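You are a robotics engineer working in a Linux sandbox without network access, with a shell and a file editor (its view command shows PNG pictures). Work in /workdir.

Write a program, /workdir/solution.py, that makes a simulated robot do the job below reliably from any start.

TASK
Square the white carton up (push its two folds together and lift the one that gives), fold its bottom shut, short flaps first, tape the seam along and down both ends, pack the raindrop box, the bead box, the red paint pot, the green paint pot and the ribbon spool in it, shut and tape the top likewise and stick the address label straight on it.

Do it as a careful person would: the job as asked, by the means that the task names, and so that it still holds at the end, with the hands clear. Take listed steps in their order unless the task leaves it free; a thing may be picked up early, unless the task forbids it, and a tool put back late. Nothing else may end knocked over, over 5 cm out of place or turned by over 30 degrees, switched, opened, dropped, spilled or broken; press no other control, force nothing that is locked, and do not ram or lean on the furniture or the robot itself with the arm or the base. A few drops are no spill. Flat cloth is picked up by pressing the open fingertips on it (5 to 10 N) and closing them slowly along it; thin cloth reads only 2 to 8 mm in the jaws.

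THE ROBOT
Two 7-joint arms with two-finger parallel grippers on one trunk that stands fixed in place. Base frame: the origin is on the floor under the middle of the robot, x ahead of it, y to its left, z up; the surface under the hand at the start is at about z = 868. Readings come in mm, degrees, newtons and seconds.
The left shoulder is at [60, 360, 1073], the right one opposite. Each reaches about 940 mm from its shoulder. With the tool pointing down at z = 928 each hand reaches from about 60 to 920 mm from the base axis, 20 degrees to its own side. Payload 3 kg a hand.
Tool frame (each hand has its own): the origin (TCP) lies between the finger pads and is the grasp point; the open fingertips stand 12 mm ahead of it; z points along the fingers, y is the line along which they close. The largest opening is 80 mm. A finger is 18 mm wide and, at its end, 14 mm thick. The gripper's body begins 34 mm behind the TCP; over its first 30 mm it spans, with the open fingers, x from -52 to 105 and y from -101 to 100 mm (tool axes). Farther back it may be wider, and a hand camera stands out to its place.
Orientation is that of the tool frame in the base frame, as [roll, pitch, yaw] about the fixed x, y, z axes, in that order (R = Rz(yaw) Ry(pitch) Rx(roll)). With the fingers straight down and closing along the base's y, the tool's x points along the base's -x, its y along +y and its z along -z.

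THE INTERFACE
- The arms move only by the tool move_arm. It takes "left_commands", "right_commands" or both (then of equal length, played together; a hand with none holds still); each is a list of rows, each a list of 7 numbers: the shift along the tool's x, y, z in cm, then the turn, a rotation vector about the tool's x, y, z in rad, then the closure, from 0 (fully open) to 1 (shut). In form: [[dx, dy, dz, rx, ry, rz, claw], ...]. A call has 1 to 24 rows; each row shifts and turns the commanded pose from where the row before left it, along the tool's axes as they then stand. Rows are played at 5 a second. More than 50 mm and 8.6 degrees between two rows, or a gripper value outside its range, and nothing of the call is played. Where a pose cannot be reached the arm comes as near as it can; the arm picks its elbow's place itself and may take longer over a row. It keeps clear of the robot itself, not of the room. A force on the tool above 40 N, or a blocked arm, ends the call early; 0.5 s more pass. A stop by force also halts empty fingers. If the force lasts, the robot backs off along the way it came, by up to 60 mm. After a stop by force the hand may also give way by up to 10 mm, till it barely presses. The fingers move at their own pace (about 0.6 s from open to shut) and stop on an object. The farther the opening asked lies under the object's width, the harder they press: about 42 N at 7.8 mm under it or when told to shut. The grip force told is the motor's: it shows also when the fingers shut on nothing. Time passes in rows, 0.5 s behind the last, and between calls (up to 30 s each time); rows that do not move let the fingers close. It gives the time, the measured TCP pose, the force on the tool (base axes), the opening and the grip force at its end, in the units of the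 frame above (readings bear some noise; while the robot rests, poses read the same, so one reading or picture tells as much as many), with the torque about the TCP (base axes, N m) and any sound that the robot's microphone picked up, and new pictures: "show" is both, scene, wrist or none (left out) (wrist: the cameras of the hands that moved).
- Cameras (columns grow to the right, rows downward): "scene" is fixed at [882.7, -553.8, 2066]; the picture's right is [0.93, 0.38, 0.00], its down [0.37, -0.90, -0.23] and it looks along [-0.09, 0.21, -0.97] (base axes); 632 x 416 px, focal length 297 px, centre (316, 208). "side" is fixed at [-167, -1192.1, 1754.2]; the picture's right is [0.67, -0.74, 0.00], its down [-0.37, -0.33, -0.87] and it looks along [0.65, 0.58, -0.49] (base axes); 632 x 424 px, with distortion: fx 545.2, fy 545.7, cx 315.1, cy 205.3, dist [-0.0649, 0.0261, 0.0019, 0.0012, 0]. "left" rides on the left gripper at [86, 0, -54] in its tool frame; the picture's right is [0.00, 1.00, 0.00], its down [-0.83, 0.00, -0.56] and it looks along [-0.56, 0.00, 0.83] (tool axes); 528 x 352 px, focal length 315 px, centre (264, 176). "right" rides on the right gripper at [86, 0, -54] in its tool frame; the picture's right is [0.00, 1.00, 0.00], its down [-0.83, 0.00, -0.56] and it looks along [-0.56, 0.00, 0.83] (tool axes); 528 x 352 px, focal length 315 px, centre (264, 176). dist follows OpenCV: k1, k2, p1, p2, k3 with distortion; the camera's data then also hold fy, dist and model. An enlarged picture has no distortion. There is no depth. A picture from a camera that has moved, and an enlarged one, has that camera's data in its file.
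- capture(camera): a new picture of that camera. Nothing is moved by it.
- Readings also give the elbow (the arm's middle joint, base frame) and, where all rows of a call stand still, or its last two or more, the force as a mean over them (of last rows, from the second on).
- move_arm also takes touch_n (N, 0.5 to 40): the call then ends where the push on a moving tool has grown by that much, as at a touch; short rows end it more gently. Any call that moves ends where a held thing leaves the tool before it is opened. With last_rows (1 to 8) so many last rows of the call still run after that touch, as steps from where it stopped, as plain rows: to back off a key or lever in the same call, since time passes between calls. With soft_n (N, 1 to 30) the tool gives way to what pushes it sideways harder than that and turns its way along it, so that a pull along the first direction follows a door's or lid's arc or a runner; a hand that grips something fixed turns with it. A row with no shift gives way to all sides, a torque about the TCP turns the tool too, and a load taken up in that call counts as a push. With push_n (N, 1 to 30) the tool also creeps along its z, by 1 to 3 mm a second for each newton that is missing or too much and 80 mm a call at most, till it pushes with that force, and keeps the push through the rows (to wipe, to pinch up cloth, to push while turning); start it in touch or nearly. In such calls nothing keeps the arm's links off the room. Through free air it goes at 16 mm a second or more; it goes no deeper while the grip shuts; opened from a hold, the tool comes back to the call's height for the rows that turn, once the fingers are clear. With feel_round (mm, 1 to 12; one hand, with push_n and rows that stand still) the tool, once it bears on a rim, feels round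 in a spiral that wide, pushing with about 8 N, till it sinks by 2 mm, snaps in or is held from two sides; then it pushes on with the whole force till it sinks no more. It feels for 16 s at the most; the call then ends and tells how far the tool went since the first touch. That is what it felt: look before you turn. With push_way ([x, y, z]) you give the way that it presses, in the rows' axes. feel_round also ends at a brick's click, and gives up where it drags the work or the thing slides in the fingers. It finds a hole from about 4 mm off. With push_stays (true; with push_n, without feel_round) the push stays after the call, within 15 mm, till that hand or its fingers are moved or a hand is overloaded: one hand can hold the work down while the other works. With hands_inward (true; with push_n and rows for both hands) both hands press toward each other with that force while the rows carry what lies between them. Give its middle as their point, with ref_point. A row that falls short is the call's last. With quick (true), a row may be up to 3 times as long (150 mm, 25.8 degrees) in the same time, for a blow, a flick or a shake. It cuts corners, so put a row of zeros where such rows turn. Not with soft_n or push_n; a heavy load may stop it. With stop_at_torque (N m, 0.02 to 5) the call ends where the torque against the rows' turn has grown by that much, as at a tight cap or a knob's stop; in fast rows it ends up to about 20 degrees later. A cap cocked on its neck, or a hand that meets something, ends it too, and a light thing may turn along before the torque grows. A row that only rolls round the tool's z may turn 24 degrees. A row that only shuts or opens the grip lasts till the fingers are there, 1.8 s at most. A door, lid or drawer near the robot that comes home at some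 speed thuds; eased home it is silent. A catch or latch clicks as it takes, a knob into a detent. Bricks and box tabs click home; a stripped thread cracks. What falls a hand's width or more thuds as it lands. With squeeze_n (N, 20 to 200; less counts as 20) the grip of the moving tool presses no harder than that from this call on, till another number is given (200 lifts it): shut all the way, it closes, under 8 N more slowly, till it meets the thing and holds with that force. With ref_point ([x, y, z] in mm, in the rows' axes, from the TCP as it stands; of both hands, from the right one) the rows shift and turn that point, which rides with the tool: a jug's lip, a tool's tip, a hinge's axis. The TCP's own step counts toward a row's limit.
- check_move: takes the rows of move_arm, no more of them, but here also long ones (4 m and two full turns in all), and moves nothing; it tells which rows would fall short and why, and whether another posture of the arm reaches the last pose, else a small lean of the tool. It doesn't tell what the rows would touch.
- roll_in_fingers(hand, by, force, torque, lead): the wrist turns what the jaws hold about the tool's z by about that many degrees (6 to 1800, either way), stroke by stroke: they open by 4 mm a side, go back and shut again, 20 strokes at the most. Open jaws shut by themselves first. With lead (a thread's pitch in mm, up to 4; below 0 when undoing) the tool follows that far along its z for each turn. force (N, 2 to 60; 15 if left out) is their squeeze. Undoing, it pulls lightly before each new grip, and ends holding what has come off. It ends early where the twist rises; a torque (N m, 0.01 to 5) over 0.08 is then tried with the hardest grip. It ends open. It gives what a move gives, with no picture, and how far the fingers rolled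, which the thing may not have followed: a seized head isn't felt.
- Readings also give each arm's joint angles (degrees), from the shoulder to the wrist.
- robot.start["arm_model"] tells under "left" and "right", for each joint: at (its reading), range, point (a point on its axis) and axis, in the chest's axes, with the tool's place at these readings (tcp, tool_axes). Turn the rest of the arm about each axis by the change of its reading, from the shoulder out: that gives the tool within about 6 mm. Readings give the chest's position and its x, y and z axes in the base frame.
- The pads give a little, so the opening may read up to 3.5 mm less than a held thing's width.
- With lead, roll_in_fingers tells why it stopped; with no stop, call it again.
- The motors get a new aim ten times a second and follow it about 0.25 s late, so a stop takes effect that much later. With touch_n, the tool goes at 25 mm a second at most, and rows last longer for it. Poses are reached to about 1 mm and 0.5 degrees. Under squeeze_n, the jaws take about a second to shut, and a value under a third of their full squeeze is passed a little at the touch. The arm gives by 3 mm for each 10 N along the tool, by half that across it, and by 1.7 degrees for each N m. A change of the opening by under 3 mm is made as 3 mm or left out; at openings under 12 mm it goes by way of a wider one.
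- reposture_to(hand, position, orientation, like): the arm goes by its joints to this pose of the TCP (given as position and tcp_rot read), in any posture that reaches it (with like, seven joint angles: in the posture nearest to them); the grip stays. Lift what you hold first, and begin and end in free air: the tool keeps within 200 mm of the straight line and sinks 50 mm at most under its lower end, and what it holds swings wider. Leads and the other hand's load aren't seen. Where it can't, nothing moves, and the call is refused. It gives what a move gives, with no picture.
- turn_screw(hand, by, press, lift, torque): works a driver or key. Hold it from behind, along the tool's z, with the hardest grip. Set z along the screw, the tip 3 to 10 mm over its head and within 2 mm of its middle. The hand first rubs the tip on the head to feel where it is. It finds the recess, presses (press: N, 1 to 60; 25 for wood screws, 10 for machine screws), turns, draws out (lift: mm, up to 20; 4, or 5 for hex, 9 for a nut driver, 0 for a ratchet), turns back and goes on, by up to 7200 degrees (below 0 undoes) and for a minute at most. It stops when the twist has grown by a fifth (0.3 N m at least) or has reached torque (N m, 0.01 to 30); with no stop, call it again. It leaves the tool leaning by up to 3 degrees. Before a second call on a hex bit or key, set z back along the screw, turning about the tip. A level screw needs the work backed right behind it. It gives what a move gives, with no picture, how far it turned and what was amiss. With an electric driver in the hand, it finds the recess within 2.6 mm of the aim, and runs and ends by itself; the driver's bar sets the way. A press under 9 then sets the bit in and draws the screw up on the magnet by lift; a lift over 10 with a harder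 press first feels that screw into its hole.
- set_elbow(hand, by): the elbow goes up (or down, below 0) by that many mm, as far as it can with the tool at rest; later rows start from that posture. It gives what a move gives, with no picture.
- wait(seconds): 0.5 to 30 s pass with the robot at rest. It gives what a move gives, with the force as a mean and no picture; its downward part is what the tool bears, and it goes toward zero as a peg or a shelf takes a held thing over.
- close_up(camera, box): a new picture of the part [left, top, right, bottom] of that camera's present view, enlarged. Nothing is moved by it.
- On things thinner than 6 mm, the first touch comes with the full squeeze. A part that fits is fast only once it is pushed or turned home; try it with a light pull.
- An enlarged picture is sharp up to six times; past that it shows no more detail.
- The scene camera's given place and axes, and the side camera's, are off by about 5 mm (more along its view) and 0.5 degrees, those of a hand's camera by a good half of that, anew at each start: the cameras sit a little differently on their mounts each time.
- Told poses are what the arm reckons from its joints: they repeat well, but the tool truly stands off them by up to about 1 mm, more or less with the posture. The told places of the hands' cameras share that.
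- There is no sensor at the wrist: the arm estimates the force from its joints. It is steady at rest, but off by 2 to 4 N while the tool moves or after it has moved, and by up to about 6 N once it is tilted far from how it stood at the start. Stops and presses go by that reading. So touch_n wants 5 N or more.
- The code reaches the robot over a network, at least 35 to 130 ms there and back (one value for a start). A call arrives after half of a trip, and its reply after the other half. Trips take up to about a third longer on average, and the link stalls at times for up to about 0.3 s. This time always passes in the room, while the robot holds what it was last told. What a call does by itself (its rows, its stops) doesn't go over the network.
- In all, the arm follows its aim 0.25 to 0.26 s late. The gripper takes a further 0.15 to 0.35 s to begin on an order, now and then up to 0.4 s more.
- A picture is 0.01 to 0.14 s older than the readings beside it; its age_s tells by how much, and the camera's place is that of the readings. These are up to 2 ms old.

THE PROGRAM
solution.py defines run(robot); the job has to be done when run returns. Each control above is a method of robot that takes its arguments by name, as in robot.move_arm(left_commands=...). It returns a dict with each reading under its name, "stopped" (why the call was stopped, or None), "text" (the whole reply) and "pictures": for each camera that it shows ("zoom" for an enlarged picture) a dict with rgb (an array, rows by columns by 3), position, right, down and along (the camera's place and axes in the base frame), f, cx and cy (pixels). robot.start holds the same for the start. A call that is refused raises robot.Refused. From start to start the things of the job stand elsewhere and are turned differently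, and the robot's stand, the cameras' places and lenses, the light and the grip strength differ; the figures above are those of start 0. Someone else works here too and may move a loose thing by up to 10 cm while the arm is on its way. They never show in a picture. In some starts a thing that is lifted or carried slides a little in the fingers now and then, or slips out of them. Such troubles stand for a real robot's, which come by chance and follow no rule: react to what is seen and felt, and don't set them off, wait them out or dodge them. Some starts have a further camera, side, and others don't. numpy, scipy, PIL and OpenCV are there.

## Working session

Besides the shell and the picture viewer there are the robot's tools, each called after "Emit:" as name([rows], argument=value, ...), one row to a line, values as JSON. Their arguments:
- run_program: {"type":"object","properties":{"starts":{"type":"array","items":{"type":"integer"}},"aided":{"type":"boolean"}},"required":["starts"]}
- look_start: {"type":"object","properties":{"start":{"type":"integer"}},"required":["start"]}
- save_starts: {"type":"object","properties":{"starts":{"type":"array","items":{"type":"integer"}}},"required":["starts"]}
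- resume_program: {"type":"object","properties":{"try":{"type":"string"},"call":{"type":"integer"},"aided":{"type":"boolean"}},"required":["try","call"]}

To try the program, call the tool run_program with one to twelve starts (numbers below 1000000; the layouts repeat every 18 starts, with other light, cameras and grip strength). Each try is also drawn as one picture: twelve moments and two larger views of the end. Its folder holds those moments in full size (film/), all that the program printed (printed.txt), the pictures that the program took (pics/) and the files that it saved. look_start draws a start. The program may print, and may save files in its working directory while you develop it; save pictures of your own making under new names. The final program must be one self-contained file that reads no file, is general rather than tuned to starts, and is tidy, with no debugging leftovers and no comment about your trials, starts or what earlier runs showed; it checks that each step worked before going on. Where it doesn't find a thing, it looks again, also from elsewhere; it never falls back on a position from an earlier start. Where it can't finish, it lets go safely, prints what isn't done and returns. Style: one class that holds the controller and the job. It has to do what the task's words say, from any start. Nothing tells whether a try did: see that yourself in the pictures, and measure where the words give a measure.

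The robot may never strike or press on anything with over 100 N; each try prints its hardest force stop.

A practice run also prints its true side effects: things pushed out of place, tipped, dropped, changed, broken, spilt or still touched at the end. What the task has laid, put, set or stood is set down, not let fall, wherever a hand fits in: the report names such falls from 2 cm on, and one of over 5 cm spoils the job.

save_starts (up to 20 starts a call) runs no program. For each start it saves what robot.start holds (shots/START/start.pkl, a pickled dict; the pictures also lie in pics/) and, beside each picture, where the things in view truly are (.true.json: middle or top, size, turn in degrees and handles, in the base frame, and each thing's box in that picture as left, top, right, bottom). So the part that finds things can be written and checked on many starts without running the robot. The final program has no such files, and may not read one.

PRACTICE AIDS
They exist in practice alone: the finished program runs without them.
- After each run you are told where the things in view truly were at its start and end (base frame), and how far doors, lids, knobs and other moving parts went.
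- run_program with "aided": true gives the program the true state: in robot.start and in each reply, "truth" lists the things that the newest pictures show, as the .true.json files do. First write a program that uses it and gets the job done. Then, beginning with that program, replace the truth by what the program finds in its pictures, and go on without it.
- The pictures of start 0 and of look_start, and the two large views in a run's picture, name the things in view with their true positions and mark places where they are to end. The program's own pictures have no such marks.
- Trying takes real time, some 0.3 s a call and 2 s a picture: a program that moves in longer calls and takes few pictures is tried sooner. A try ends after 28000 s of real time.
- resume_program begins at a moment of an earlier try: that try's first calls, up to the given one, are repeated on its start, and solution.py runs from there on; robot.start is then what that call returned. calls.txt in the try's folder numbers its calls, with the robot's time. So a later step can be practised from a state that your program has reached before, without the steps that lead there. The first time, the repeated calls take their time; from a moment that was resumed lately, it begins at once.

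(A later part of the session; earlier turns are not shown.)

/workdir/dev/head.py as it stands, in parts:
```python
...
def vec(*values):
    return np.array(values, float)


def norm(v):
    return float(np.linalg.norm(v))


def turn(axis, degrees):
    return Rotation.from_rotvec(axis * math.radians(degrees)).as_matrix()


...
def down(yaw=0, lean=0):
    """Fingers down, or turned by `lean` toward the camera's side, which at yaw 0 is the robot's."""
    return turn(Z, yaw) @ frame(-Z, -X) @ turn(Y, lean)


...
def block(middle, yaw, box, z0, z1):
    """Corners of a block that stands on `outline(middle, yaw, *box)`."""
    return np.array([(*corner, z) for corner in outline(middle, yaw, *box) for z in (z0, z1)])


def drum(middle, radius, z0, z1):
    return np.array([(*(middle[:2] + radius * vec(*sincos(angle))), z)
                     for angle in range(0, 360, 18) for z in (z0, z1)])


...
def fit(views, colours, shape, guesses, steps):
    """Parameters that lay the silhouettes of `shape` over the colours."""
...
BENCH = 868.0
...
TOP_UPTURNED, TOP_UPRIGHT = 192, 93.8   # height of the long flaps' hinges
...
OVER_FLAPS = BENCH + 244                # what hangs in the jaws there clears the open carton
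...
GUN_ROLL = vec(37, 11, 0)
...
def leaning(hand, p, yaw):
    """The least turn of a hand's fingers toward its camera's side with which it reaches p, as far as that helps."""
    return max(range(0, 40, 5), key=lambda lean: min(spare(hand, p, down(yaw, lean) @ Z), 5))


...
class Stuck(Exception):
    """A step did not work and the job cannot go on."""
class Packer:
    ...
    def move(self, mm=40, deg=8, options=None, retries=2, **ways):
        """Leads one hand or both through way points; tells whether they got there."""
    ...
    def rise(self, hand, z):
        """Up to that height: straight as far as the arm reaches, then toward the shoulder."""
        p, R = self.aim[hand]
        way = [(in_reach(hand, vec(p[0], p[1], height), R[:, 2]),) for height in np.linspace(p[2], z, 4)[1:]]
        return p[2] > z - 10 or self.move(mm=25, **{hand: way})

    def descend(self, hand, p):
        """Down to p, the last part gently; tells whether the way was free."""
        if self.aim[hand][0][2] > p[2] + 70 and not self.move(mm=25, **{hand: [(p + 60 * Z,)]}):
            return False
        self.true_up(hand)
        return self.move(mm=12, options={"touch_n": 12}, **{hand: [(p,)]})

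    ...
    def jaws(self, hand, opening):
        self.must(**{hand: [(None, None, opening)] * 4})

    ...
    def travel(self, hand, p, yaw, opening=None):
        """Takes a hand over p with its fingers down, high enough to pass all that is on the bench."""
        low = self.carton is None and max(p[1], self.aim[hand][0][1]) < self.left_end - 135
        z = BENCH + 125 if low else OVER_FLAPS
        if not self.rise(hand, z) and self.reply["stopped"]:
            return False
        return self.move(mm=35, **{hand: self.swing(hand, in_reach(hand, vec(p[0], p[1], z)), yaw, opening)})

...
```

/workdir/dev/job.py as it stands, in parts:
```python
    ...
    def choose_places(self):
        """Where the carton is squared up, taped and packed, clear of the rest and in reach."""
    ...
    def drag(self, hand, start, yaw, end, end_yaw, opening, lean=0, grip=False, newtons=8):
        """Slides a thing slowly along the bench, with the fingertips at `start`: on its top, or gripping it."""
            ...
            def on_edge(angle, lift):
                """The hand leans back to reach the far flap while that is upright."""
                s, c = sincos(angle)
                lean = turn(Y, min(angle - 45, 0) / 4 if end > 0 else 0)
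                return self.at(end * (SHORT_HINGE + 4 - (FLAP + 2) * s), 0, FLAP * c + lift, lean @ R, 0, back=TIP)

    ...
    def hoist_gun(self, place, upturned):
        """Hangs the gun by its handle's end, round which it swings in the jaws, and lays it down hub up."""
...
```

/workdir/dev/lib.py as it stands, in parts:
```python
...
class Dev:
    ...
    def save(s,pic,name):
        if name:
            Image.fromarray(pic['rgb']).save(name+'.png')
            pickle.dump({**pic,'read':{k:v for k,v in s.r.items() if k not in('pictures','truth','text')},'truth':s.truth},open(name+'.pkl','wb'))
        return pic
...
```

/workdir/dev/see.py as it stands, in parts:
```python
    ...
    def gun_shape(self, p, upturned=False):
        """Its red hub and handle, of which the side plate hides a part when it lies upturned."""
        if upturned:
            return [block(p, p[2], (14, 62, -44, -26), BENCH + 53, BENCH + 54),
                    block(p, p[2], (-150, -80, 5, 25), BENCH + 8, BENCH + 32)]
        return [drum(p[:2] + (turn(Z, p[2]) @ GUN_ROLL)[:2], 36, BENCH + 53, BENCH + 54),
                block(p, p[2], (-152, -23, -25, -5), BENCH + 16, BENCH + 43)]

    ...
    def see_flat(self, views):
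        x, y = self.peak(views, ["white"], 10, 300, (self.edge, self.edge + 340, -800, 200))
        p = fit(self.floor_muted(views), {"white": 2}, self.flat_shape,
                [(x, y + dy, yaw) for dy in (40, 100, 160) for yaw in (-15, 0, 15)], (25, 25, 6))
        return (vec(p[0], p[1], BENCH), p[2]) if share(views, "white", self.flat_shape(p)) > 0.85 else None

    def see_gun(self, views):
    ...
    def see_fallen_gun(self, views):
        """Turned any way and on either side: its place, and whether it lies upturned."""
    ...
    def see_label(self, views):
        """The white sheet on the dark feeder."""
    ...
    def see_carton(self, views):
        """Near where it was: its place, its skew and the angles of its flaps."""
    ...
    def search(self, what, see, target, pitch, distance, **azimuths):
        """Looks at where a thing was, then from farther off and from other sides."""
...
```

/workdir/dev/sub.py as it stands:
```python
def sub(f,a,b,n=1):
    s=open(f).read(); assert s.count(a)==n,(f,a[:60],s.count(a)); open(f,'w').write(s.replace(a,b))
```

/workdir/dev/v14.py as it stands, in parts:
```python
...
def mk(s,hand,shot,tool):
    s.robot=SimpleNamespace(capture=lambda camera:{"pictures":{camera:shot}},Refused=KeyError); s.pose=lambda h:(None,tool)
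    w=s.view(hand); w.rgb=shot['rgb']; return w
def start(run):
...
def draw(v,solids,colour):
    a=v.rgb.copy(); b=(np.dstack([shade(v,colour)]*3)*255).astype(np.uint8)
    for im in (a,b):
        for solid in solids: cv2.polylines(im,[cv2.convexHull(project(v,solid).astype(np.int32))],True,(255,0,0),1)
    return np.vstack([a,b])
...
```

```bash
cd /workdir/dev; sed -n 590,790p job.py; sed -n 80,145p see.py; sed -n 336,375p see.py; sed -n 325,346p ../runs/146_start15026/calls.txt
```

```text
        self.must(left=[self.at(-80, 0, 130, R, 80, back=TIP)] * 3)
        self.true_up("left")
        self.press(left=[self.at(-80, 0, z, R, opening, back=TIP)
                         for z, opening in ((57, 80), (38, 62), (18, 51), (5, 49))])
        if not self.feel("left", -Z, 12, 18, step=1):
            raise Stuck("the flaps were not felt")

    def take_gun(self):
        """Grips the handle with one finger slid up against the roll, which keeps the gun from twisting."""
        for _ in range(4):
            self.find_gun()
            self.reposture("right", *self.aim["right"], ELBOW_OUT)
            middle, yaw = self.gun
            nose = turn(Z, yaw) @ X
            p = middle + turn(Z, yaw) @ GUN_GRIP - 10 * nose
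            way = self.swing("right", p + 110 * Z, yaw, 52) + [(p + 60 * Z, turn(Z, yaw) @ GUN_HAND)] * 3
            if not self.move(right=way):
                self.rescue_gun()
                continue
            if (self.stayed(self.gun, self.gun_shape, "red", "right")
                    and self.move(mm=15, options={"touch_n": 10}, right=[(p,)])):
                self.jaws("right", GUN_HANDLE + 7)
                self.shift(mm=3, right=15 * nose)
                self.jaws("right", 0)
                if self.holds("right", GUN_HANDLE):
                    self.seated, self.sag = self.handle_width(), 0
                    return
                self.jaws("right", 52)
            self.shift(right=120 * Z)
        raise Stuck("could not pick up the tape gun")

    def rescue_gun(self):
        """For a gun that has fallen far off or upturned: slides it into the open, and from there sets it right."""
        clear = vec(self.edge + 170, self.station[0][1] - 340, BENCH + 29)
        for way in (0, 0, 20, 0, -20, 0):
            self.park("right")
            found = self.see_fallen_gun(self.look(clear - 20 * X, 20, 460, right=way)
                                        + self.look(clear + 170 * X, 28, 460, right=way))
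            if not found:
                continue
            (middle, yaw), upturned = found
            if norm(middle - clear) < 60:
                self.gun = clear - 30 * X, 0
                self.hoist_gun((middle, yaw), upturned)
                return
            top = middle + turn(Z, yaw) @ X * GUN_ROLL[0] + 27 * Z
            self.drag("right", top, 180, top + clear - middle, 180, 8, lean=30, newtons=14)
        raise Stuck("could not get at the tape gun")

    def hoist_gun(self, place, upturned):
        """Hangs the gun by its handle's end, round which it swings in the jaws, and lays it down hub up."""
        def on_arc(middle, yaw, angle, side=1):
            s, c = sincos(angle)
            return middle + turn(Z, yaw) @ vec(GUN_NOSE - GUN_SPAN * c, -15 * side, GUN_SPAN * s - 5)

        side, by = -1 if upturned else 1, -place[1] - 180 * upturned
        p = on_arc(*place, 0, side)
        high = in_reach("right", on_arc(*self.gun, 70) + 30 * Z, down(0, 40) @ Z)
        yaw = max((place[1], place[1] + 180),
                  key=lambda yaw: min(self.unwound("right", p, yaw)[1], self.unwound("right", high, yaw + by)[1]))
        self.travel("right", p, yaw, 52)
        if self.descend("right", p):
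            self.jaws("right", 0)
        if self.holds("right", GUN_HANDLE):
            self.move(mm=15, right=[(in_reach("right", on_arc(*place, a, side)),) for a in (20, 40, 60)] + [(high,)])
        R = down(yaw + by)
        nose_ahead = [(high, turn(Y, lean) @ R) for lean in (35, -50)]
        self.lay_gun(self.swing("right", high, yaw + by) + nose_ahead
                     + [(on_arc(*self.gun, a), turn(Y, -min(a, 50)) @ R) for a in (70, 55, 40, 25, 10, 0)])

    def check_gun(self):
        """Notes how far it has sagged in the jaws, which brings its handle nearer to the camera."""
        self.sag = 34 * math.log(self.handle_width() / self.seated)
        if abs(self.sag) > 6:
            raise Stuck("the tape gun has slipped in the jaws")

    def gun_tipping(self, place):
        """Way from lying to nearly upright with the nose on the bench; level, it would sag in the jaws."""
        middle, yaw = place
        start, end = middle + turn(Z, yaw) @ GUN_GRIP, vec(self.edge + 20, self.station[0][1] - 300, 0)
        way = []
        for k in np.linspace(0, 1, 9):
            G = turn(Z, yaw + (-5 - yaw) * k) @ turn(Y, 45 * k) @ turn(X, 60 * k)
            p = start + (end - start) * k
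            p[2] = BENCH + (G @ (GUN_GRIP - GUN_TOE))[2]
            way.append((p, G @ GUN_HAND))
        return way

    def roller_at(self, x, z, slope, y=0):
        """Way point that puts the gun's roller there; at slope 90 its nose points down.

        Beside the carton the gun is turned to the right, or its handle would meet the forearm."""
        s, c = sincos(slope)
        nose, roll = vec(c, 0, -s), vec(s, 0, c)
        G = turn(Z, (self.carton[1] + 5) * y / 270) @ np.column_stack([nose, roll, np.cross(nose, roll)])
        return self.at(*(vec(x, y, z) + G @ (GUN_GRIP - GUN_ROLLER)), G @ turn(Y, -self.sag) @ GUN_HAND, 0)

    def roll_on_end(self, end, first, last, slope):
        """Feels for an end wall and rolls along it, anew till the tape is heard to take on the first half.

        The gun gives in the jaws, so keeping it on the wall takes a growing lead."""
        lead = float(np.interp(self.reply["right_grip_force"], (22, 42), (15, 10))) * (1 if end > 0 else 0.7)
        for _ in range(4):
            self.must(mm=10, right=[self.roller_at(end * (ON_END + 9), first, slope)])
            gone = self.feel("right", turn(Z, self.carton[1]) @ X * -end, 5, 18) or 18
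            way = [self.roller_at(end * (ON_END + 9 - gone - k * lead), first + k * (last - first), slope)
                   for k in (0.55, 1)]
            self.heard = ""
            self.must(mm=8, right=way[:1])
            if "rip" in self.heard:
                self.must(mm=8, right=way[1:])
                return
            self.must(mm=10, right=[self.roller_at(end * (ON_END + 9), (first + last) / 2, slope)])
        raise Stuck("the tape does not stick")

    def roll_on_top(self, stops, z, free):
        """Rolls along the seam with an even force; tells the roller's last height."""
        for x in stops:
            self.must(mm=10, right=[self.roller_at(x, z, 84)])
            z += 0.2 * float(np.clip(self.force("right")[2] - free[2] - ROLLING, -6, 6))
        return z

    def roll_over_edge(self, z):
        """Tips the gun back over the near edge, with the shoulder turned so that the handle passes it."""
        for x, slope in ((HALF_LONG, 84), (ON_END - 7, 62), (ON_END - 3, 40)):
            self.must(mm=10, deg=6, right=[self.roller_at(-x, z, slope)])
            shoulder, lean = self.joints("right")[:2]
            if shoulder < -20 and -11.5 < lean < 9 and abs(lean) > 2.5:     # the upper arm is nearly upright
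                self.swivel("right", shoulder + 8)
        self.must(mm=10, deg=6, right=[self.roller_at(-ON_END - 8, 8, 30), self.roller_at(-ON_END - 9, -4, 27)])

    def roll_tape(self):
        """Up the far end, along the seam, down the near end, and off."""
        far, near = ON_END, -ON_END
        self.must(mm=25, deg=5, right=self.gun_tipping(self.gun))
        for stop in ((-20, TOP_UPTURNED - 20 - self.top, 45, -270), (70, 30, 65, -150), (far + 10, 26, 72)):
            self.way_back.insert(0, self.roller_at(*stop))
            self.must(mm=25, deg=5, right=self.way_back[:1])
            self.check_gun()
        beside = self.way_back[1:]
        self.way_back.insert(0, self.roller_at(far + 10, 0, 78))
        self.must(mm=20, right=[self.way_back[0], self.roller_at(far + 10, -TAPE_END, 84),
                                self.roller_at(far + 9, -TAPE_END, 90)])
        free = self.force("right")
        self.roll_on_end(1, -TAPE_END, 0, 91)
        self.heard = ""
        self.must(mm=8, right=[self.roller_at(far, 2, 90), self.roller_at(far - 3, 20, 84)])
        self.way_back = [self.roller_at(40, 45, 80)] + beside
        self.check_gun()
        self.must(mm=8, right=[self.roller_at(HALF_LONG - 11, 20, 84)])
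        gone = self.feel("right", -Z, ROLLING - 2, 16, step=1)
        if gone is None:
            raise Stuck("the tape gun did not meet the carton's top")
        z = self.roll_on_top((HALF_LONG - 16, 85, 55, 20, -20), 20 - gone, free)
        self.shift(left=15 * Z, right=2 * Z)       # pressed at rest, the gun would creep round in the jaws
        self.must(left=[self.at(-90, 100, 50, turn(Y, -30) @ down(), 0),
                        self.on_long_flap("left", 90, 0, 20, off=20, tilt=40),
                        self.on_long_flap("left", 90, 0, 20, off=4, tilt=40)])
        self.feel("left", -Z, 18, 14)
        z = self.roll_on_top((-24, -55, -85, -HALF_LONG + 10), z, free)
        self.way_back = [self.roller_at(near - 105, -TAPE_END + 15, 78), self.roller_at(-200, -20, 70, y=-150),
                         self.roller_at(-90, -20, 45, y=-270)]
        self.roll_over_edge(z + 6)
        whole = "snap" not in self.heard
        self.roll_on_end(-1, -16, -TAPE_END, 27)
        self.must(mm=6, deg=4, right=[self.roller_at(near - 4, -TAPE_END, 30), self.roller_at(near - 5, -TAPE_END, 50)])
        self.must(mm=20, right=self.way_back[:1])
        if not whole:
            raise Stuck("the tape parted")

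    def lay_gun(self, way):
        """Takes the gun along the way, as far as it stays in the jaws, and lets go where it bears."""
        for point in way:
            if self.holds("right", GUN_HANDLE):
                self.move(mm=25, deg=5, options={"touch_n": 14} if point is way[-1] else None, right=[point])
        self.way_back = []
        self.move(right=[(None, None, 52)] * 4 + [(self.aim["right"][0] + 120 * Z,)])

    def tidy_gun(self, home):
        """Slides the gun to its place, if it has come to lie elsewhere."""
        for _ in range(3):
            self.find_gun()
            if norm(self.gun[0] - home[0]) < 22 and abs(self.gun[1] - home[1]) < 12:
                break
            self.take_gun()
            self.lay_gun(self.gun_tipping(home)[:1])
        self.park("right")

    def tape(self):
        """Tapes the seam and puts the gun back; if the gun slips out, it is picked up where it fell."""
        home = None
        for _ in range(5):
            if not self.attempt(self.fetch_carton):
                self.withdraw()
                self.find_carton()
            self.find_gun()
            done = self.attempt(self.hold_flaps)
            if done:
                self.take_gun()
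                home = home or self.gun
                done = self.attempt(self.roll_tape)
            rows, columns = np.indices(view.free.shape)
            floor = a * (columns - view.centre[0]) + b * (rows - view.centre[1]) + c * view.focus < 0
            muted.append(SimpleNamespace(**{**vars(view), "free": np.where(floor, view.free / 2, view.free)}))
        return muted

    def flat_shape(self, p):
        return [block(p, p[2], FLAT, BENCH + 3, BENCH + 10)]

    def gun_shape(self, p, upturned=False):
        """Its red hub and handle, of which the side plate hides a part when it lies upturned."""
        if upturned:
            return [block(p, p[2], (14, 62, -44, -26), BENCH + 53, BENCH + 54),
                    block(p, p[2], (-150, -80, 5, 25), BENCH + 8, BENCH + 32)]
        return [drum(p[:2] + (turn(Z, p[2]) @ GUN_ROLL)[:2], 36, BENCH + 53, BENCH + 54),
                block(p, p[2], (-152, -23, -25, -5), BENCH + 16, BENCH + 43)]

    def label_shape(self, p):
        return [block(p, p[2], LABEL, BENCH + LABEL_HEIGHT, BENCH + LABEL_HEIGHT)]

    def carton_shape(self, p):
        """After x, y, yaw and skew come the angles of the flaps that stand up: long ones first."""
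        M = turn(Z, p[2]) @ np.column_stack([X, turn(Z, p[3]) @ Y, Z])
        solids = [block(0 * Z, 0, BODY, -self.top, 0)]
        for out, angle in zip((Y, -Y, X, -X), p[4:]):
            s, c = sincos(angle)
            reach, half = (LONG_HINGE, 114) if out[1] else (SHORT_HINGE, 98)
            solids.append(np.array([out * (reach - s * up + c * thick) + Z * (c * up + s * thick - 4 * abs(out[0]))
                                    + vec(-out[1], out[0], 0) * along
                                    for up in (0, FLAP) for thick in (-1.8, 1.8) for along in (-half, half)]))
        return [solid @ M.T + (p[0], p[1], BENCH + self.top) for solid in solids]

    def see_flat(self, views):
        x, y = self.peak(views, ["white"], 10, 300, (self.edge, self.edge + 340, -800, 200))
        p = fit(self.floor_muted(views), {"white": 2}, self.flat_shape,
                [(x, y + dy, yaw) for dy in (40, 100, 160) for yaw in (-15, 0, 15)], (25, 25, 6))
        return (vec(p[0], p[1], BENCH), p[2]) if share(views, "white", self.flat_shape(p)) > 0.85 else None

    def see_gun(self, views):
        def by_hub(p):
            return vec(*(p[:2] - (turn(Z, p[2]) @ GUN_ROLL)[:2]), p[2])

        x, y = self.peak(views, ["red"], 53, 70, (self.edge, self.edge + 400, -950, -300))
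        p = by_hub(fit(views, {"red": 2}, lambda p: self.gun_shape(by_hub(p)),
                       [(x, y, yaw) for yaw in range(-90, 91, 4)], (8, 8, 3)))
        return (vec(p[0], p[1], BENCH + 29), p[2]) if share(views, "red", self.gun_shape(p)) > 0.7 else None

    def see_fallen_gun(self, views):
        """Turned any way and on either side: its place, and whether it lies upturned."""
        colour, fits = "glossy red", []
        red = self.peak(views, [colour], 40, 50, (self.edge + 20, self.edge + 570, -950, self.carton[0][1] - 130))
        parts = (37, -11), (37, -34), *((x, 15) for x in range(-135, -44, 15))
        for upturned, side in ((False, -1), (True, 1)):
            shape = functools.partial(self.gun_shape, upturned=upturned)
            guesses = [(*(red - (turn(Z, yaw) @ vec(x, y * side, 0))[:2]), yaw)
                       for yaw in range(-180, 180, 5) for x, y in parts]
            p = fit(views, {colour: 2}, shape, guesses, (8, 8, 3))
            if all(share(views, colour, [solid]) > 0.6 for solid in shape(p)):
                fits.append((cover(views, scores(views, {colour: 2}), shape(p))[0], tuple(p), upturned))
        if not fits:
            return None
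        _, (x, y, yaw), upturned = max(fits)
        return (vec(x, y, BENCH + 29), yaw), upturned

    def see_label(self, views):
        """The white sheet on the dark feeder."""
        x, y = self.peak(views, ["dark"], 45, 150, (self.edge + 150, self.edge + 500, -300, 350))
            if norm(self.carton[0] - before) < 40:
                break
        return angles

    def find_gun(self):
        for _ in range(6):
            before, yaw = self.gun
            try:
                self.gun = self.search("tape gun", self.see_gun, before - turn(Z, yaw) @ X * 30, 22, 310, right=yaw)
            except Stuck:
                self.rescue_gun()
                continue
            if norm(self.gun[0] - before) < 25:
                return
        raise Stuck("could not find the tape gun")

    def find_label(self):
        self.label = self.search("label", self.see_label, self.label[0], 42, 340, left=azimuth("left", self.label[0]))

    def find_thing(self, name, hand):
        """Looks where it was, then along the bench."""
        self.park(*(other for other in HANDS if other != hand))
        self.rise(hand, BENCH + 125 if self.carton is None else OVER_FLAPS)
        for middle in [self.things[name][0]] + [vec(self.edge + 180, y, BENCH) for y in (200, -100)]:
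            with contextlib.suppress(Stuck):
                self.things[name] = self.search(name, lambda views: self.see_thing(name, views, around(middle, 220)),
                                                middle, 30, 420, **{hand: azimuth(hand, middle)})
                return
        raise Stuck(f"could not find the {name}")
325 526.5 s move_arm
326 528.3 s move_arm
327 528.4 s capture
328 533.1 s move_arm
329 535.2 s move_arm
330 535.3 s capture
331 538.1 s move_arm
332 540.8 s move_arm
333 541.8 s move_arm
334 546.7 s move_arm
335 548.3 s reposture_to
336 550.0 s reposture_to
337 553.6 s move_arm
338 553.8 s capture
339 554.0 s capture
340 557.0 s move_arm
341 561.2 s move_arm
342 561.3 s capture
343 561.5 s capture
344 564.5 s move_arm
345 567.9 s move_arm
346 568.0 s capture
```

```bash
cd /workdir/dev; cat v39.py; cat v38.py; grep -n "^HUB\|^GUN\|^HANDLE\|^ROLL\|^NECK\|^BLADE\|^[A-Z_]* = " head.py
```

```text
from v34 import *
s,P,names,V=start('141_start14009')
s.flat, s.gun, s.label = s.see_flat(V), s.see_gun(V), s.see_label(V); s.choose_places()
s.carton=s.station; s.top=TOP_UPRIGHT; s.flaps=AJAR
s.gun=s.see_gun([mk(s,*P['832_right'])])
s.carton=s.see_carton([mk(s,*P['808_left']),mk(s,*P['809_right'])])[0]
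body=state(s)+'''    me.flaps = AJAR
    np.set_printoptions(precision=0, suppress=True)
    plain = me.move
    def logged(*a, **k):
        out = plain(*a, **k)
        if not out: print(me.reply["time_s"], out, (me.reply["stopped"] or "")[:70], me.pose("right")[0], me.force("right"), me.width("right"))
        return out
    me.move = logged
    fallen = me.see_fallen_gun
    def seen(views):
        out = fallen(views); print(me.reply["time_s"], "seen", out); return out
    me.see_fallen_gun = seen
    home = me.gun
    me.find_carton()
    print(me.attempt(me.find_gun), me.gun, me.reply["time_s"])
    print(me.attempt(me.tape, lambda: me.tidy_gun(home)), me.gun, me.reply["time_s"])
'''
open('body12.txt','w').write(body); print(body[:900])
from v14 import *
np.set_printoptions(precision=1,suppress=True)
s,P,names,V=start('143_start14017')
s.flat, s.gun, s.label = s.see_flat(V), s.see_gun(V), s.see_label(V); s.choose_places()
s.carton=s.station; s.top=TOP_UPRIGHT
ims=[]
for ns in (('051_right','053_right'),('063_right','065_right'),('075_right','077_right')):
    W=[mk(s,*P[n]) for n in ns]
    print(s.peak(W, ["red"], 45, 50, (s.edge, s.edge + 570, -950, s.carton[0][1] - 130)))
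    print(s.see_fallen_gun(W))
    c={"glossy red": 2}; shape=functools.partial(s.gun_shape,upturned=True)
    p=fit(W,c,shape,[(641,-590,0)],(8,8,3)); print(p,cover(W,scores(W,c),shape(p)))
    ims+=[draw(v,shape(p),"glossy red") for v in W]
Image.fromarray(np.hstack(ims[:3])).save('/workdir/pics/s.png')
149:BENCH = 868.0
150:HANDS = ("left", "right")
151:SIDE = {"left": 1, "right": -1}
152:SHOULDER = {"left": vec(60, 360, 1073), "right": vec(60, -360, 1073)}
153:PARKED = [-12.0, -38.0, -4.0, 131.0, -3.0, 87.0, -16.0]     # joint angles
154:ELBOW_OUT = [-65.0, 15.0, 35.0, 90.0, -10.0, 77.0, -45.0]   # keeps the taping arm off the other hand
155:SHUT_ON_THING = 14      # opening asked for when gripping a small thing
156:TIP = 12                # from the TCP to the fingertips
157:CAMERA = vec(86, 0, -54)                # a hand's camera in its tool frame
158:CAMERA_PITCH = 34                       # how far it looks across the fingers
159:PAD_CORNER = vec(3, 39.5, 14)           # what it sees of an open finger's black pad
160:FINGER_ROW = 254                        # below this row the fingers are in its picture
163:BODY = (-HALF_LONG, HALF_LONG, -HALF_WIDE, HALF_WIDE)
165:FLAP = 100
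166:FLAP_GRIP = 65                          # from a flap's hinge to the TCP, with the palm on its edge
168:FLOOR = 7.5                             # height of the upright carton's inside
169:OVER_FLAPS = BENCH + 244                # what hangs in the jaws there clears the open carton
170:LOWEST = 32                             # any lower over it, the wrist would bear on the flaps
171:PINCH = 157                             # height at which the lying tube is pinched
172:TURN_PINCH = 70                         # and the carton, from its bottom, to turn it over
174:FLAT = (-146, 146, -315, 115)           # the flat carton about its front wall's middle
176:GUN_GRIP = vec(-33, -17, 1)             # gun's frame: x to its nose, y to its roll's side
177:GUN_HAND = turn(Y, 15) @ down()         # leaning to the nose keeps both carton ends in reach
178:GUN_ROLLER = vec(142, -48, 0)
179:GUN_ROLL = vec(37, 11, 0)
180:GUN_TOE = vec(147, -54, -29)
181:GUN_NOSE, GUN_SPAN = 154, 286           # its foremost point, and from there to a grip on its handle's end
182:GUN_HANDLE = 22         # between the jaws
183:ON_END = HALF_LONG + 12                 # the roller's axle when it touches an end wall
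184:ROLLING = 9             # the force on it
185:TAPE_END = 58           # how far the tape runs down each end
186:LABEL_PLACE = 51        # from the seam to the label's middle
187:LABEL_HEIGHT = 75       # on its feeder
190:COLOURS = {"raindrop box": "blue", "bead box": "orange", "red paint pot": "red",
193:THINGS = {"raindrop box": (50, 80, 32, False), "bead box": (45, 60, 35, False),
197:SPOTS = (0, -43, -90), (0, 42, 90), (25, 10, 45), (-25, 10, 135), (25, -10, -45), (-25, -10, -135)  # TCP and yaw
199:PACKED = {"raindrop box": (SPOTS[0], 0, 0, 15), "bead box": (SPOTS[1], 0, 90, 13),
```

```bash
cd /workdir; for f in runs/1[0-4]*_start*/printed.txt; do if grep -q "right hand): the held thing left\|gun has slipped" $f; then echo "$f: $(grep -c . $f) | $(grep -m1 'held thing\|gun has' $f | cut -c1-70) | $(tail -1 $f | cut -c1-50)"; fi; done; cd dev; grep -n "^def \|^class " head.py see.py; cat v14.py | head -50; sed -n '/def drag/,/^    def [a-z_]*(/p' job.py head.py job2.py | head -60
```

```text
runs/111_start5015/printed.txt: 5 | Setback: the tape gun has slipped in the jaws | The carton is packed, taped and labelled.
runs/111_start5019/printed.txt: 4 | Setback: stopped in row 9 (right hand): the held thing left the tool;  | The carton is packed, taped and labelled.
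runs/111_start6013/printed.txt: 2 | Setback: the tape gun has slipped in the jaws | The carton is packed, taped and labelled.
runs/111_start6019/printed.txt: 2 | Setback: stopped in row 13 (right hand): the held thing left the tool; | The carton is packed, taped and labelled.
runs/115_start7011/printed.txt: 2 | Setback: stopped in row 6 (right hand): the held thing left the tool;  | The carton is packed, taped and labelled.
runs/117_start8014/printed.txt: 3 | Setback: the tape gun has slipped in the jaws | The carton is packed, taped and labelled.
runs/118_start9008/printed.txt: 2 | Setback: stopped in row 6 (right hand): the held thing left the tool;  | The carton is packed, taped and labelled.
runs/118_start9013/printed.txt: 2 | Setback: stopped in row 6 (right hand): the held thing left the tool;  | The carton is packed, taped and labelled.
runs/133_start11031/printed.txt: 3 | Setback: stopped in row 6 (right hand): the held thing left the tool;  | The carton is packed, taped and labelled.
runs/141_start14009/printed.txt: 3 | Setback: stopped in row 6 (right hand): the held thing left the tool;  | Not done: tape its top; stick the label on
runs/146_start15026/printed.txt: 3 | Setback: stopped in row 8 (right hand): the held thing left the tool;  | Not done: tape its bottom; turn it over; pack the 
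head.py:21:def vec(*values):
head.py:25:def norm(v):
head.py:29:def turn(axis, degrees):
head.py:33:def sincos(degrees):
head.py:37:def wrap(degrees, period=360):
head.py:41:def frame(z, x):
head.py:46:def down(yaw=0, lean=0):
head.py:51:def outline(middle, yaw, x0, x1, y0, y1):
head.py:57:def around(p, reach):
head.py:61:def gap(a, b):
head.py:69:def block(middle, yaw, box, z0, z1):
head.py:74:def drum(middle, radius, z0, z1):
head.py:79:def project(view, points):
head.py:84:def sample(view, image, points):
head.py:90:def shade(view, colour):
head.py:110:def cover(views, images, solids):
head.py:123:def share(views, colour, solids):
head.py:128:def scores(views, colours):
head.py:134:def fit(views, colours, shape, guesses, steps):
head.py:204:def spare(hand, p, along=-Z):
head.py:211:def in_reach(hand, p, along=-Z):
head.py:217:def leaning(hand, p, yaw):
head.py:223:def hand_parts(opening, lean, low, high):
head.py:238:def azimuth(hand, p):
head.py:244:class Stuck(Exception):
head.py:248:class Packer:
# replay of pictures of an unaided run
import sys, json, glob
from off import *
def views_of(run, s):
    out={}
    for f in sorted(glob.glob(f'/workdir/runs/{run}/pics/*_[lr]*.json')):
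        n=f.split('/')[-1][:-5]; hand=n.split('_')[1]
        shot=json.load(open(f)); shot['rgb']=np.array(Image.open(f[:-5]+'.png').convert('RGB'))
        A=np.array([shot['right'],shot['down'],shot['along']])
        T=np.array([[0,1,0],[-0.829,0,-0.559],[-0.559,0,0.829]])
        tool=A.T@T
        out[n]=(hand,shot,tool)
    return out
def mk(s,hand,shot,tool):
    s.robot=SimpleNamespace(capture=lambda camera:{"pictures":{camera:shot}},Refused=KeyError); s.pose=lambda h:(None,tool)
    w=s.view(hand); w.rgb=shot['rgb']; return w
def start(run):
    s=Packer.__new__(Packer); s.size=dict(THINGS); s.fallen=set(); s.wood={}; s.cast={}; s.mount={h:np.zeros(3) for h in HANDS}
    P=views_of(run,s); names=sorted((n for n in P if not n.startswith('000')),key=lambda n:int(n.split('_')[0]))
    V=[mk(s,*P[n]) for n in names[:6]]
    for hand in HANDS:
        own=[v for v in V if v.hand==hand]; off=s.mount_offset(hand,own); s.mount[hand]=off
        for v in own: v.eye+=v.tool@off
    s.edge=s.see_edge(V); s.left_end=s.see_left_end(V)
    return s,P,names,V
def draw(v,solids,colour):
    a=v.rgb.copy(); b=(np.dstack([shade(v,colour)]*3)*255).astype(np.uint8)
    for im in (a,b):
        for solid in solids: cv2.polylines(im,[cv2.convexHull(project(v,solid).astype(np.int32))],True,(255,0,0),1)
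    return np.vstack([a,b])
if __name__=='__main__':
    s,P,names,V=start(sys.argv[1])
    print(s.edge,s.mount); s.flat, s.gun, s.label = s.see_flat(V), s.see_gun(V), s.see_label(V); s.choose_places(); print(s.flat,s.squaring)
    ims=[]
    for a,b in zip(names,names[1:]):
        if int(a[:3])>100 and a.endswith('left') and b.endswith('right'):
            W=[mk(s,*P[a]),mk(s,*P[b])]; f=s.see_flat(W); print(a,f, s.wood)
            ims.append(np.hstack([draw(w,s.flat_shape((*f[0][:2],f[1])),'white') for w in W]))
    Image.fromarray(np.hstack(ims[1:3])).save('/workdir/pics/s.png')
    def drag(self, hand, start, yaw, end, end_yaw, opening, lean=0, grip=False, newtons=8):
        """Slides a thing slowly along the bench, with the fingertips at `start`: on its top, or gripping it."""
        lean = lean or leaning(hand, start + 80 * Z, yaw)
        R = down(yaw, lean)
        p = start - TIP * R @ Z + (0 if grip else 8) * Z
        self.travel(hand, start, yaw, opening)
        self.move(mm=25, **{hand: [(p - (90 if grip else 60) * R @ Z, R)]})
        if self.descend(hand, p) and (grip or self.feel(hand, -Z, newtons, 18, step=1)):
            if grip:
                self.jaws(hand, SHUT_ON_THING)
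            goal = self.aim[hand][0] + (end - start) * (1, 1, 0), down(end_yaw, lean)
            self.move(mm=3, deg=1, options={"touch_n": 22}, **{hand: [goal]})
            if grip:
                self.jaws(hand, opening)
        if lean:
            self.move(mm=25, **{hand: [(self.aim[hand][0] - 70 * self.aim[hand][1] @ Z,)]})
        self.rise(hand, start[2] + 110)

    def presses(self, name):
```

```bash
cd /workdir/dev; sed -n 44,50p head.py; sed -n 69,147p head.py; sed -n 204,242p head.py; for n in travel descend swing unwound; do python3 - $n <<'E'
import re,sys
for f in ('head.py','job.py','job2.py'):
    m=re.search(r'\n    def '+sys.argv[1]+r'\(.*?(?=\n    def |\Z)',open(f).read(),re.S)
    if m: print(m.group(0))
E
done
cat > v40.py <<'E'
from v34 import *
np.set_printoptions(precision=1,suppress=True)
s,P,names,V=start('146_start15026')
s.flat, s.gun, s.label = s.see_flat(V), s.see_gun(V), s.see_label(V); s.choose_places()
s.carton=s.see_carton([mk(s,*P['386_left']),mk(s,*P['387_right'])])[0] if False else s.station
def shape(p):
    solids=[drum(GUN_ROLL, 36, 24, 25), block(0*Z, 0, (-152, -23, -25, -5), -13, 14)]
    G = turn(Z, p[2]) @ turn(Y, -p[3]) @ turn(X, p[5])
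    return [solid @ G.T + (p[0], p[1], BENCH + p[4]) for solid in solids]
W=[mk(s,*P[n]) for n in ('403_right','405_right','395_right','399_right')]
c={"glossy red":2}
p=fit(W,c,shape,[(x,y,yaw,22,52,-90) for x in range(600,800,20) for y in range(-420,-280,20) for yaw in range(150,215,10)],(8,8,3,2,4,4))
print(p, s.edge, s.station, s.see_fallen_gun(W[:2]))
Image.fromarray(np.hstack([draw(v,shape(p),"glossy red") for v in W[:3]])).save('/workdir/pics/s.png')
E
python3 v40.py
```

```text
def down(yaw=0, lean=0):
    """Fingers down, or turned by `lean` toward the camera's side, which at yaw 0 is the robot's."""
    return turn(Z, yaw) @ frame(-Z, -X) @ turn(Y, lean)


def block(middle, yaw, box, z0, z1):
    """Corners of a block that stands on `outline(middle, yaw, *box)`."""
    return np.array([(*corner, z) for corner in outline(middle, yaw, *box) for z in (z0, z1)])


def drum(middle, radius, z0, z1):
    return np.array([(*(middle[:2] + radius * vec(*sincos(angle))), z)
                     for angle in range(0, 360, 18) for z in (z0, z1)])


def project(view, points):
    seen = (points - view.eye) @ view.axes.T
    return seen[..., :2] / np.maximum(seen[..., 2:], 20) * view.focus + view.centre


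def sample(view, image, points):
    """The image's values at a grid of points; zero outside it."""
    where = project(view, points).astype(np.float32)
    return cv2.remap(image, where[..., 0], where[..., 1], cv2.INTER_LINEAR)


def shade(view, colour):
    """From 0 to 1, how much each pixel has that colour."""
    red, blue, light = view.red, view.blue, view.light
    margins = {
        "white": lambda: (blue - red + 0.42, 0.25 - blue + red, 0.25 - abs(red), (light + 1.2) / 3),
        "paper": lambda: (blue - red + 0.42, 0.25 - blue + red, 0.25 - abs(red), (light + 0.3) / 3),
        "dark": lambda: (blue - red + 0.42, 0.25 - abs(red), (-0.55 - light) / 3),
        "wood": lambda: (red - 0.1, 0.45 - red, -0.15 - blue, (light + 0.9) / 3),
        "brown": lambda: (red - 0.1, 0.5 - red, -0.15 - blue, (-0.4 - light) / 2),
        "tape": lambda: (red - 0.2, -0.2 - blue),
        "blue": lambda: (blue - red - 0.45,),
        "green": lambda: (-0.1 - red, -0.15 - blue),
        "pink": lambda: (red - 0.2, blue - 0.04 * red, (light + 0.9) / 3),
        "red": lambda: (red - 0.62 + 0.25 * light, blue + 0.5 * red, 0.04 * red - blue, (light + 1.2) / 3),
        "glossy red": lambda: (red - 0.2, red + blue - 0.18, (light + 1.2) / 3),
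        "orange": lambda: (2 * (red - np.clip(0.39 - 0.35 * light, 0.3, 0.5)), -0.65 * red - blue,
                           blue + 1.8 * red, (light + 1) / 3)}[colour]()
    return np.clip(0.5 + 8 * np.minimum.reduce(margins), 0, 1) * view.free


def cover(views, images, solids):
    """Sum and mean of the images' values under the silhouettes of convex solids."""
    total, area = 0, 1
    for view, score in zip(views, images):
        mask = np.zeros(score.shape, np.uint8)
        for solid in solids:
            cv2.fillConvexPoly(mask, cv2.convexHull((project(view, solid) * 16).astype(np.int32)), 1, shift=4)
        mask[FINGER_ROW:] = 0
        count = cv2.countNonZero(mask)
        total, area = total + cv2.mean(score, mask)[0] * count, area + count
    return total, total / area


def share(views, colour, solids):
    """How much of the solids' silhouettes has that colour."""
    return cover(views, [shade(view, colour) for view in views], solids)[1]


def scores(views, colours):
    """From -1 to 1, how much each pixel has the colours, which are given with their weights."""
    return [np.minimum(sum(weight * shade(view, colour) for colour, weight in colours.items()), 2) - 1
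            for view in views]


def fit(views, colours, shape, guesses, steps):
    """Parameters that lay the silhouettes of `shape` over the colours."""
    images = scores(views, colours)

    def misfit(params):
        return -cover(views, images, shape(params))[0]

    best = min((vec(*guess) for guess in guesses), key=misfit)
    for scale in (1, 0.5, 0.15):
        simplex = best + np.vstack([np.zeros(len(best)), np.diag(steps) * scale])
        best = optimize.minimize(misfit, best, method="Nelder-Mead", options={
            "initial_simplex": simplex, "xatol": 0.1, "fatol": 1, "maxfev": 60 * len(best), "adaptive": True}).x
    return best

def spare(hand, p, along=-Z):
    """How much farther the arm could stretch with its TCP at p and its fingers along that way."""
    wrist = p - 207 * along - SHOULDER[hand]
    ahead = float(wrist @ along)
    return 715 - math.hypot(ahead, norm(wrist - ahead * along) - 88)


def in_reach(hand, p, along=-Z):
    """p, or a point nearer the shoulder that the hand reaches."""
    back = (SHOULDER[hand] - p) * vec(1, 1, 0)
    return next((q for q in (p + back * k for k in np.arange(0, 1, 0.01)) if spare(hand, q, along) > 8), p)


def leaning(hand, p, yaw):
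    """The least turn of a hand's fingers toward its camera's side with which it reaches p, as far as that helps."""
    return max(range(0, 40, 5), key=lambda lean: min(spare(hand, p, down(yaw, lean) @ Z), 5))


@functools.cache
def hand_parts(opening, lean, low, high):
    """Boxes, seen from above, that a hand sweeps between two heights over its TCP as it comes along its fingers."""
    reach, (s, c), boxes = opening / 2, sincos(lean), []
    parts = [(-9, 9, reach, reach + 15, -TIP), (-9, 9, -reach - 15, -reach, -TIP),
             (-11, 11, -reach - 26, reach + 26, 14), (-20, 20, -101, 101, 34),
             (20, 52, -17, 17, 43), (-110, -20, -13, 13, 48), (-56, 56, -56, 56, 105)]
    for x0, x1, y0, y1, height in parts:
        x, up = np.meshgrid(np.linspace(x0, x1, 9), np.arange(height, height + 130, 2))
        z = c * up - s * x
        between = (c * x + s * up)[(low < z) & (z < high)]
        if between.size > 1:
            boxes.append((between.min(), between.max(), y0, y1))
    return boxes


def azimuth(hand, p):
    """The direction from that hand's shoulder to p."""
    arm = p - SHOULDER[hand]
    return math.degrees(math.atan2(arm[1], arm[0]))


    def travel(self, hand, p, yaw, opening=None):
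        """Takes a hand over p with its fingers down, high enough to pass all that is on the bench."""
        low = self.carton is None and max(p[1], self.aim[hand][0][1]) < self.left_end - 135
        z = BENCH + 125 if low else OVER_FLAPS
        if not self.rise(hand, z) and self.reply["stopped"]:
            return False
        return self.move(mm=35, **{hand: self.swing(hand, in_reach(hand, vec(p[0], p[1], z)), yaw, opening)})


    def descend(self, hand, p):
        """Down to p, the last part gently; tells whether the way was free."""
        if self.aim[hand][0][2] > p[2] + 70 and not self.move(mm=25, **{hand: [(p + 60 * Z,)]}):
            return False
        self.true_up(hand)
        return self.move(mm=12, options={"touch_n": 12}, **{hand: [(p,)]})


    def swing(self, hand, p, yaw, opening=None):
        """Way points to p, with the fingers down, turning the way that the wrist can."""
        start, first = self.aim[hand][0], self.heading(hand)
        last = self.unwound(hand, p, yaw)[0]
        parts = max(1, math.ceil(abs(last - first) / 75))
        return [(start + (p - start) * k / parts, down(first + (last - first) * k / parts), opening)
                for k in range(1, parts + 1)]


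    def unwound(self, hand, p, yaw):
        """The same yaw within the wrist's range at p, and the room left to its ends."""
        middle = azimuth(hand, p) - SIDE[hand] * 45
        return middle + wrap(yaw - middle), 164 - abs(wrap(yaw - middle))

[ 760.5 -343.2  183.3   21.4   51.7  -87.1] 424.0 (array([ 570., -205.,  868.]), 10.4) ((array([ 769.1, -378.5,  897. ]), np.float64(-149.1348422340235)), True)
```

View /workdir/pics/s.png

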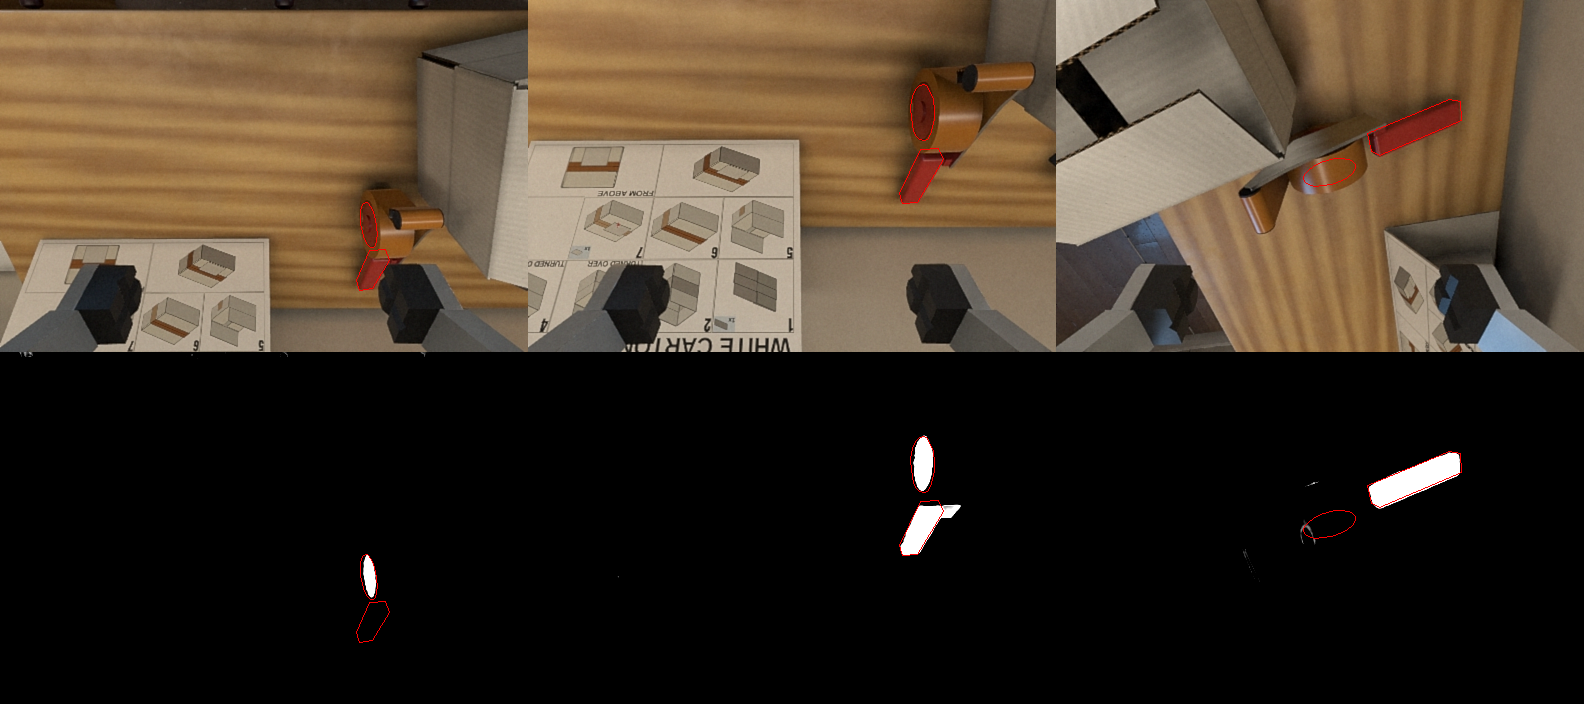

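```bash
cd /workdir/dev; python3 - <<'E'
from sub import sub
sub('head.py','''GUN_HANDLE = 22 ''','''GUN_ON_EDGE = {-90: (21, 52), 90: (7, 43)}  # by its roll about x: its pitch, and the height of its origin
GUN_HANDLE = 22 ''')
sub('head.py','''@functools.cache
def hand_parts''','''def on_edge(points, middle, yaw, roll):
    """Where points of the tape gun are when it stands on an edge."""
    pitch, height = GUN_ON_EDGE[roll]
    return points @ (turn(Z, yaw) @ turn(Y, -pitch) @ turn(X, roll)).T + (middle[0], middle[1], BENCH + height)


@functools.cache
def hand_parts''')
sub('see.py','''    def gun_shape(self, p, upturned=False):
        """Its red hub and handle, of which the side plate hides a part when it lies upturned."""
        if upturned:
            return [block(p, p[2], (14, 62, -44, -26), BENCH + 53, BENCH + 54),
                    block(p, p[2], (-150, -80, 5, 25), BENCH + 8, BENCH + 32)]
''','''    def gun_shape(self, p, roll=0, eye=None):
        """Its red hub and handle, of which the side plate hides a part from behind."""
        if roll in GUN_ON_EDGE:
            hub, handle, behind = (on_edge(solid, p, p[2], roll) for solid in (
                drum(GUN_ROLL, 36, 24, 25), block(0 * Z, 0, (-152, -23, -25, -5), -13, 14), GUN_ROLL - 25 * Z))
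            return [hub, handle] if norm(eye - hub.mean(0)) < norm(eye - behind) else [handle]
        if roll:
            return [block(p, p[2], (14, 62, -44, -26), BENCH + 53, BENCH + 54),
                    block(p, p[2], (-150, -80, 5, 25), BENCH + 8, BENCH + 32)]
''')
sub('see.py','''        """Turned any way and on either side: its place, and whether it lies upturned."""''','''        """Turned any way and on any side: its place, and its roll from lying hub up."""''')
sub('see.py','''        for upturned, side in ((False, -1), (True, 1)):
            shape = functools.partial(self.gun_shape, upturned=upturned)
''','''        for roll, side in ((0, -1), (180, 1), (-90, -0.5), (90, 0.5)):
            shape = functools.partial(self.gun_shape, roll=roll, eye=views[-1].eye)
''')
sub('see.py','''tuple(p), upturned))''','''tuple(p), roll))''')
sub('see.py','''        _, (x, y, yaw), upturned = max(fits)
        return (vec(x, y, BENCH + 29), yaw), upturned
''','''        _, (x, y, yaw), roll = max(fits)
        return (vec(x, y, BENCH + 29), yaw), roll
''')
sub('job.py','''        """For a gun that has fallen far off or upturned: slides it into the open, and from there sets it right."""''','''        """For a gun that has fallen far off or not hub up: slides it into the open, and from there sets it right."""''')
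sub('job.py','''            (middle, yaw), upturned = found
            if norm(middle - clear) < 60:
                self.gun = clear - 30 * X, 0
                self.hoist_gun((middle, yaw), upturned)
                return
            top = middle + turn(Z, yaw) @ X * GUN_ROLL[0] + 27 * Z
            self.drag("right", top, 180, top + clear - middle, 180, 8, lean=30, newtons=14)
        raise Stuck("could not get at the tape gun")
''','''            (middle, yaw), roll = found
            if roll in GUN_ON_EDGE:
                self.tip_gun(middle, yaw, roll, clear)
            elif norm(middle - clear) < 60:
                self.gun = clear - 30 * X, 0
                self.hoist_gun((middle, yaw), roll == 180)
                return
            else:
                top = middle + turn(Z, yaw) @ X * GUN_ROLL[0] + 27 * Z
                self.drag("right", top, 180, top + clear - middle, 180, 8, lean=30, newtons=14)
        raise Stuck("could not get at the tape gun")

    def tip_gun(self, middle, yaw, roll, clear):
        """Draws a gun that stands on its edge into the open by its handle, and tips it over."""
        p, nose = on_edge(vec(-110, -15, 0), middle, yaw, roll) + 4 * Z, turn(Z, yaw) @ X
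        R = down(yaw, leaning("right", p, yaw))
        way = (clear - middle + turn(Z, yaw) @ vec(30, -roll / 2, 0)) * (1, 1, 0)
        self.travel("right", p, yaw, 60)
        if self.move(mm=25, right=[(p + 120 * Z, R)]) and self.descend("right", p):
            self.jaws("right", 0)
            if self.move(mm=6, options={"touch_n": 22}, right=[(p + way * (1, 0.3, 0) + 5 * Z,), (p + way + 10 * Z,)]):
                self.move(mm=10, deg=4, right=[(p + way + 40 * Z, turn(nose, -roll * 0.45) @ R)])
            self.jaws("right", 60)
        self.move(mm=15, right=[(self.aim["right"][0] - 70 * self.aim["right"][1] @ Z,)])
        self.rise("right", OVER_FLAPS)
''')
E
cat > v41.py <<'E'
from v34 import *
import time
np.set_printoptions(precision=0,suppress=True)
def prep(run):
    s,P,names,V=start(run)
    s.flat, s.gun, s.label = s.see_flat(V), s.see_gun(V), s.see_label(V); s.choose_places()
    s.carton=s.station; s.top=TOP_UPRIGHT
    return s,P
import sys
run=sys.argv[1]
s,P=prep(run)
N=sorted((n for n in P if not n.startswith('000')),key=lambda n:int(n.split('_')[0]))
for a,b in zip(N,N[1:]):
    if a.endswith('right') and b.endswith('right') and int(b.split('_')[0])-int(a.split('_')[0])==2 and int(a.split('_')[0])>20:
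        ea,eb=np.array(P[a][1]['position']),np.array(P[b][1]['position'])
        if ea[1]<-450 and eb[1]<-450 and ea[2]>1240 and eb[2]>1240 and eb[0]-ea[0]>80:
            t=time.time(); print(run,a,b,s.see_fallen_gun([mk(s,*P[a]),mk(s,*P[b])]),round(time.time()-t,1))
E
nproc; for r in 146_start15026 $(cd ../runs; ls -d 143_* 144_*); do python3 v41.py $r > /tmp/o_$r.txt 2>&1 & done; wait; cat /tmp/o_14*.txt
```

```text
2
143_start14017 063_right 065_right ((array([ 631., -573.,  897.]), np.float64(2.055485282109739)), 90) 4.1
143_start14017 137_right 139_right ((array([ 631., -575.,  897.]), np.float64(-0.06962772669660747)), 90) 4.2
143_start8 055_right 057_right None 3.8
143_start8 061_right 063_right None 4.2
143_start8 067_right 069_right None 1.7
143_start8 073_right 075_right None 1.4
143_start8 079_right 081_right ((array([  745., -1004.,   897.]), np.float64(129.13950814166694)), -90) 1.4
143_start8 085_right 087_right None 1.5
143_start8 100_right 102_right None 1.5
143_start8 106_right 108_right None 1.6
143_start8 112_right 114_right None 1.5
143_start8 129_right 131_right None 1.5
144_start14009 055_right 057_right ((array([ 545., -686.,  897.]), np.float64(-0.7065896739140832)), 180) 4.1
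144_start14009 087_right 089_right ((array([ 535., -538.,  897.]), np.float64(-0.7840264642725452)), 180) 4.8
144_start8 075_right 077_right ((array([ 550., -769.,  897.]), np.float64(-0.8563467599176898)), 180) 4.3
144_start8 106_right 108_right ((array([ 539., -612.,  897.]), np.float64(-1.4722522302832175)), 180) 4.8
146_start15026 403_right 405_right ((array([ 761., -343.,  897.]), np.float64(183.74411000379823)), -90) 4.4
146_start15026 416_right 418_right ((array([ 761., -344.,  897.]), np.float64(184.36543950780236)), -90) 4.5
146_start15026 429_right 431_right ((array([ 760., -343.,  897.]), np.float64(-175.4402733711944)), -90) 1.7
146_start15026 442_right 444_right ((array([ 761., -343.,  897.]), np.float64(184.59777454428357)), -90) 1.6
146_start15026 454_right 456_right ((array([ 788., -329.,  897.]), np.float64(-182.76352514909374)), 90) 1.8
```

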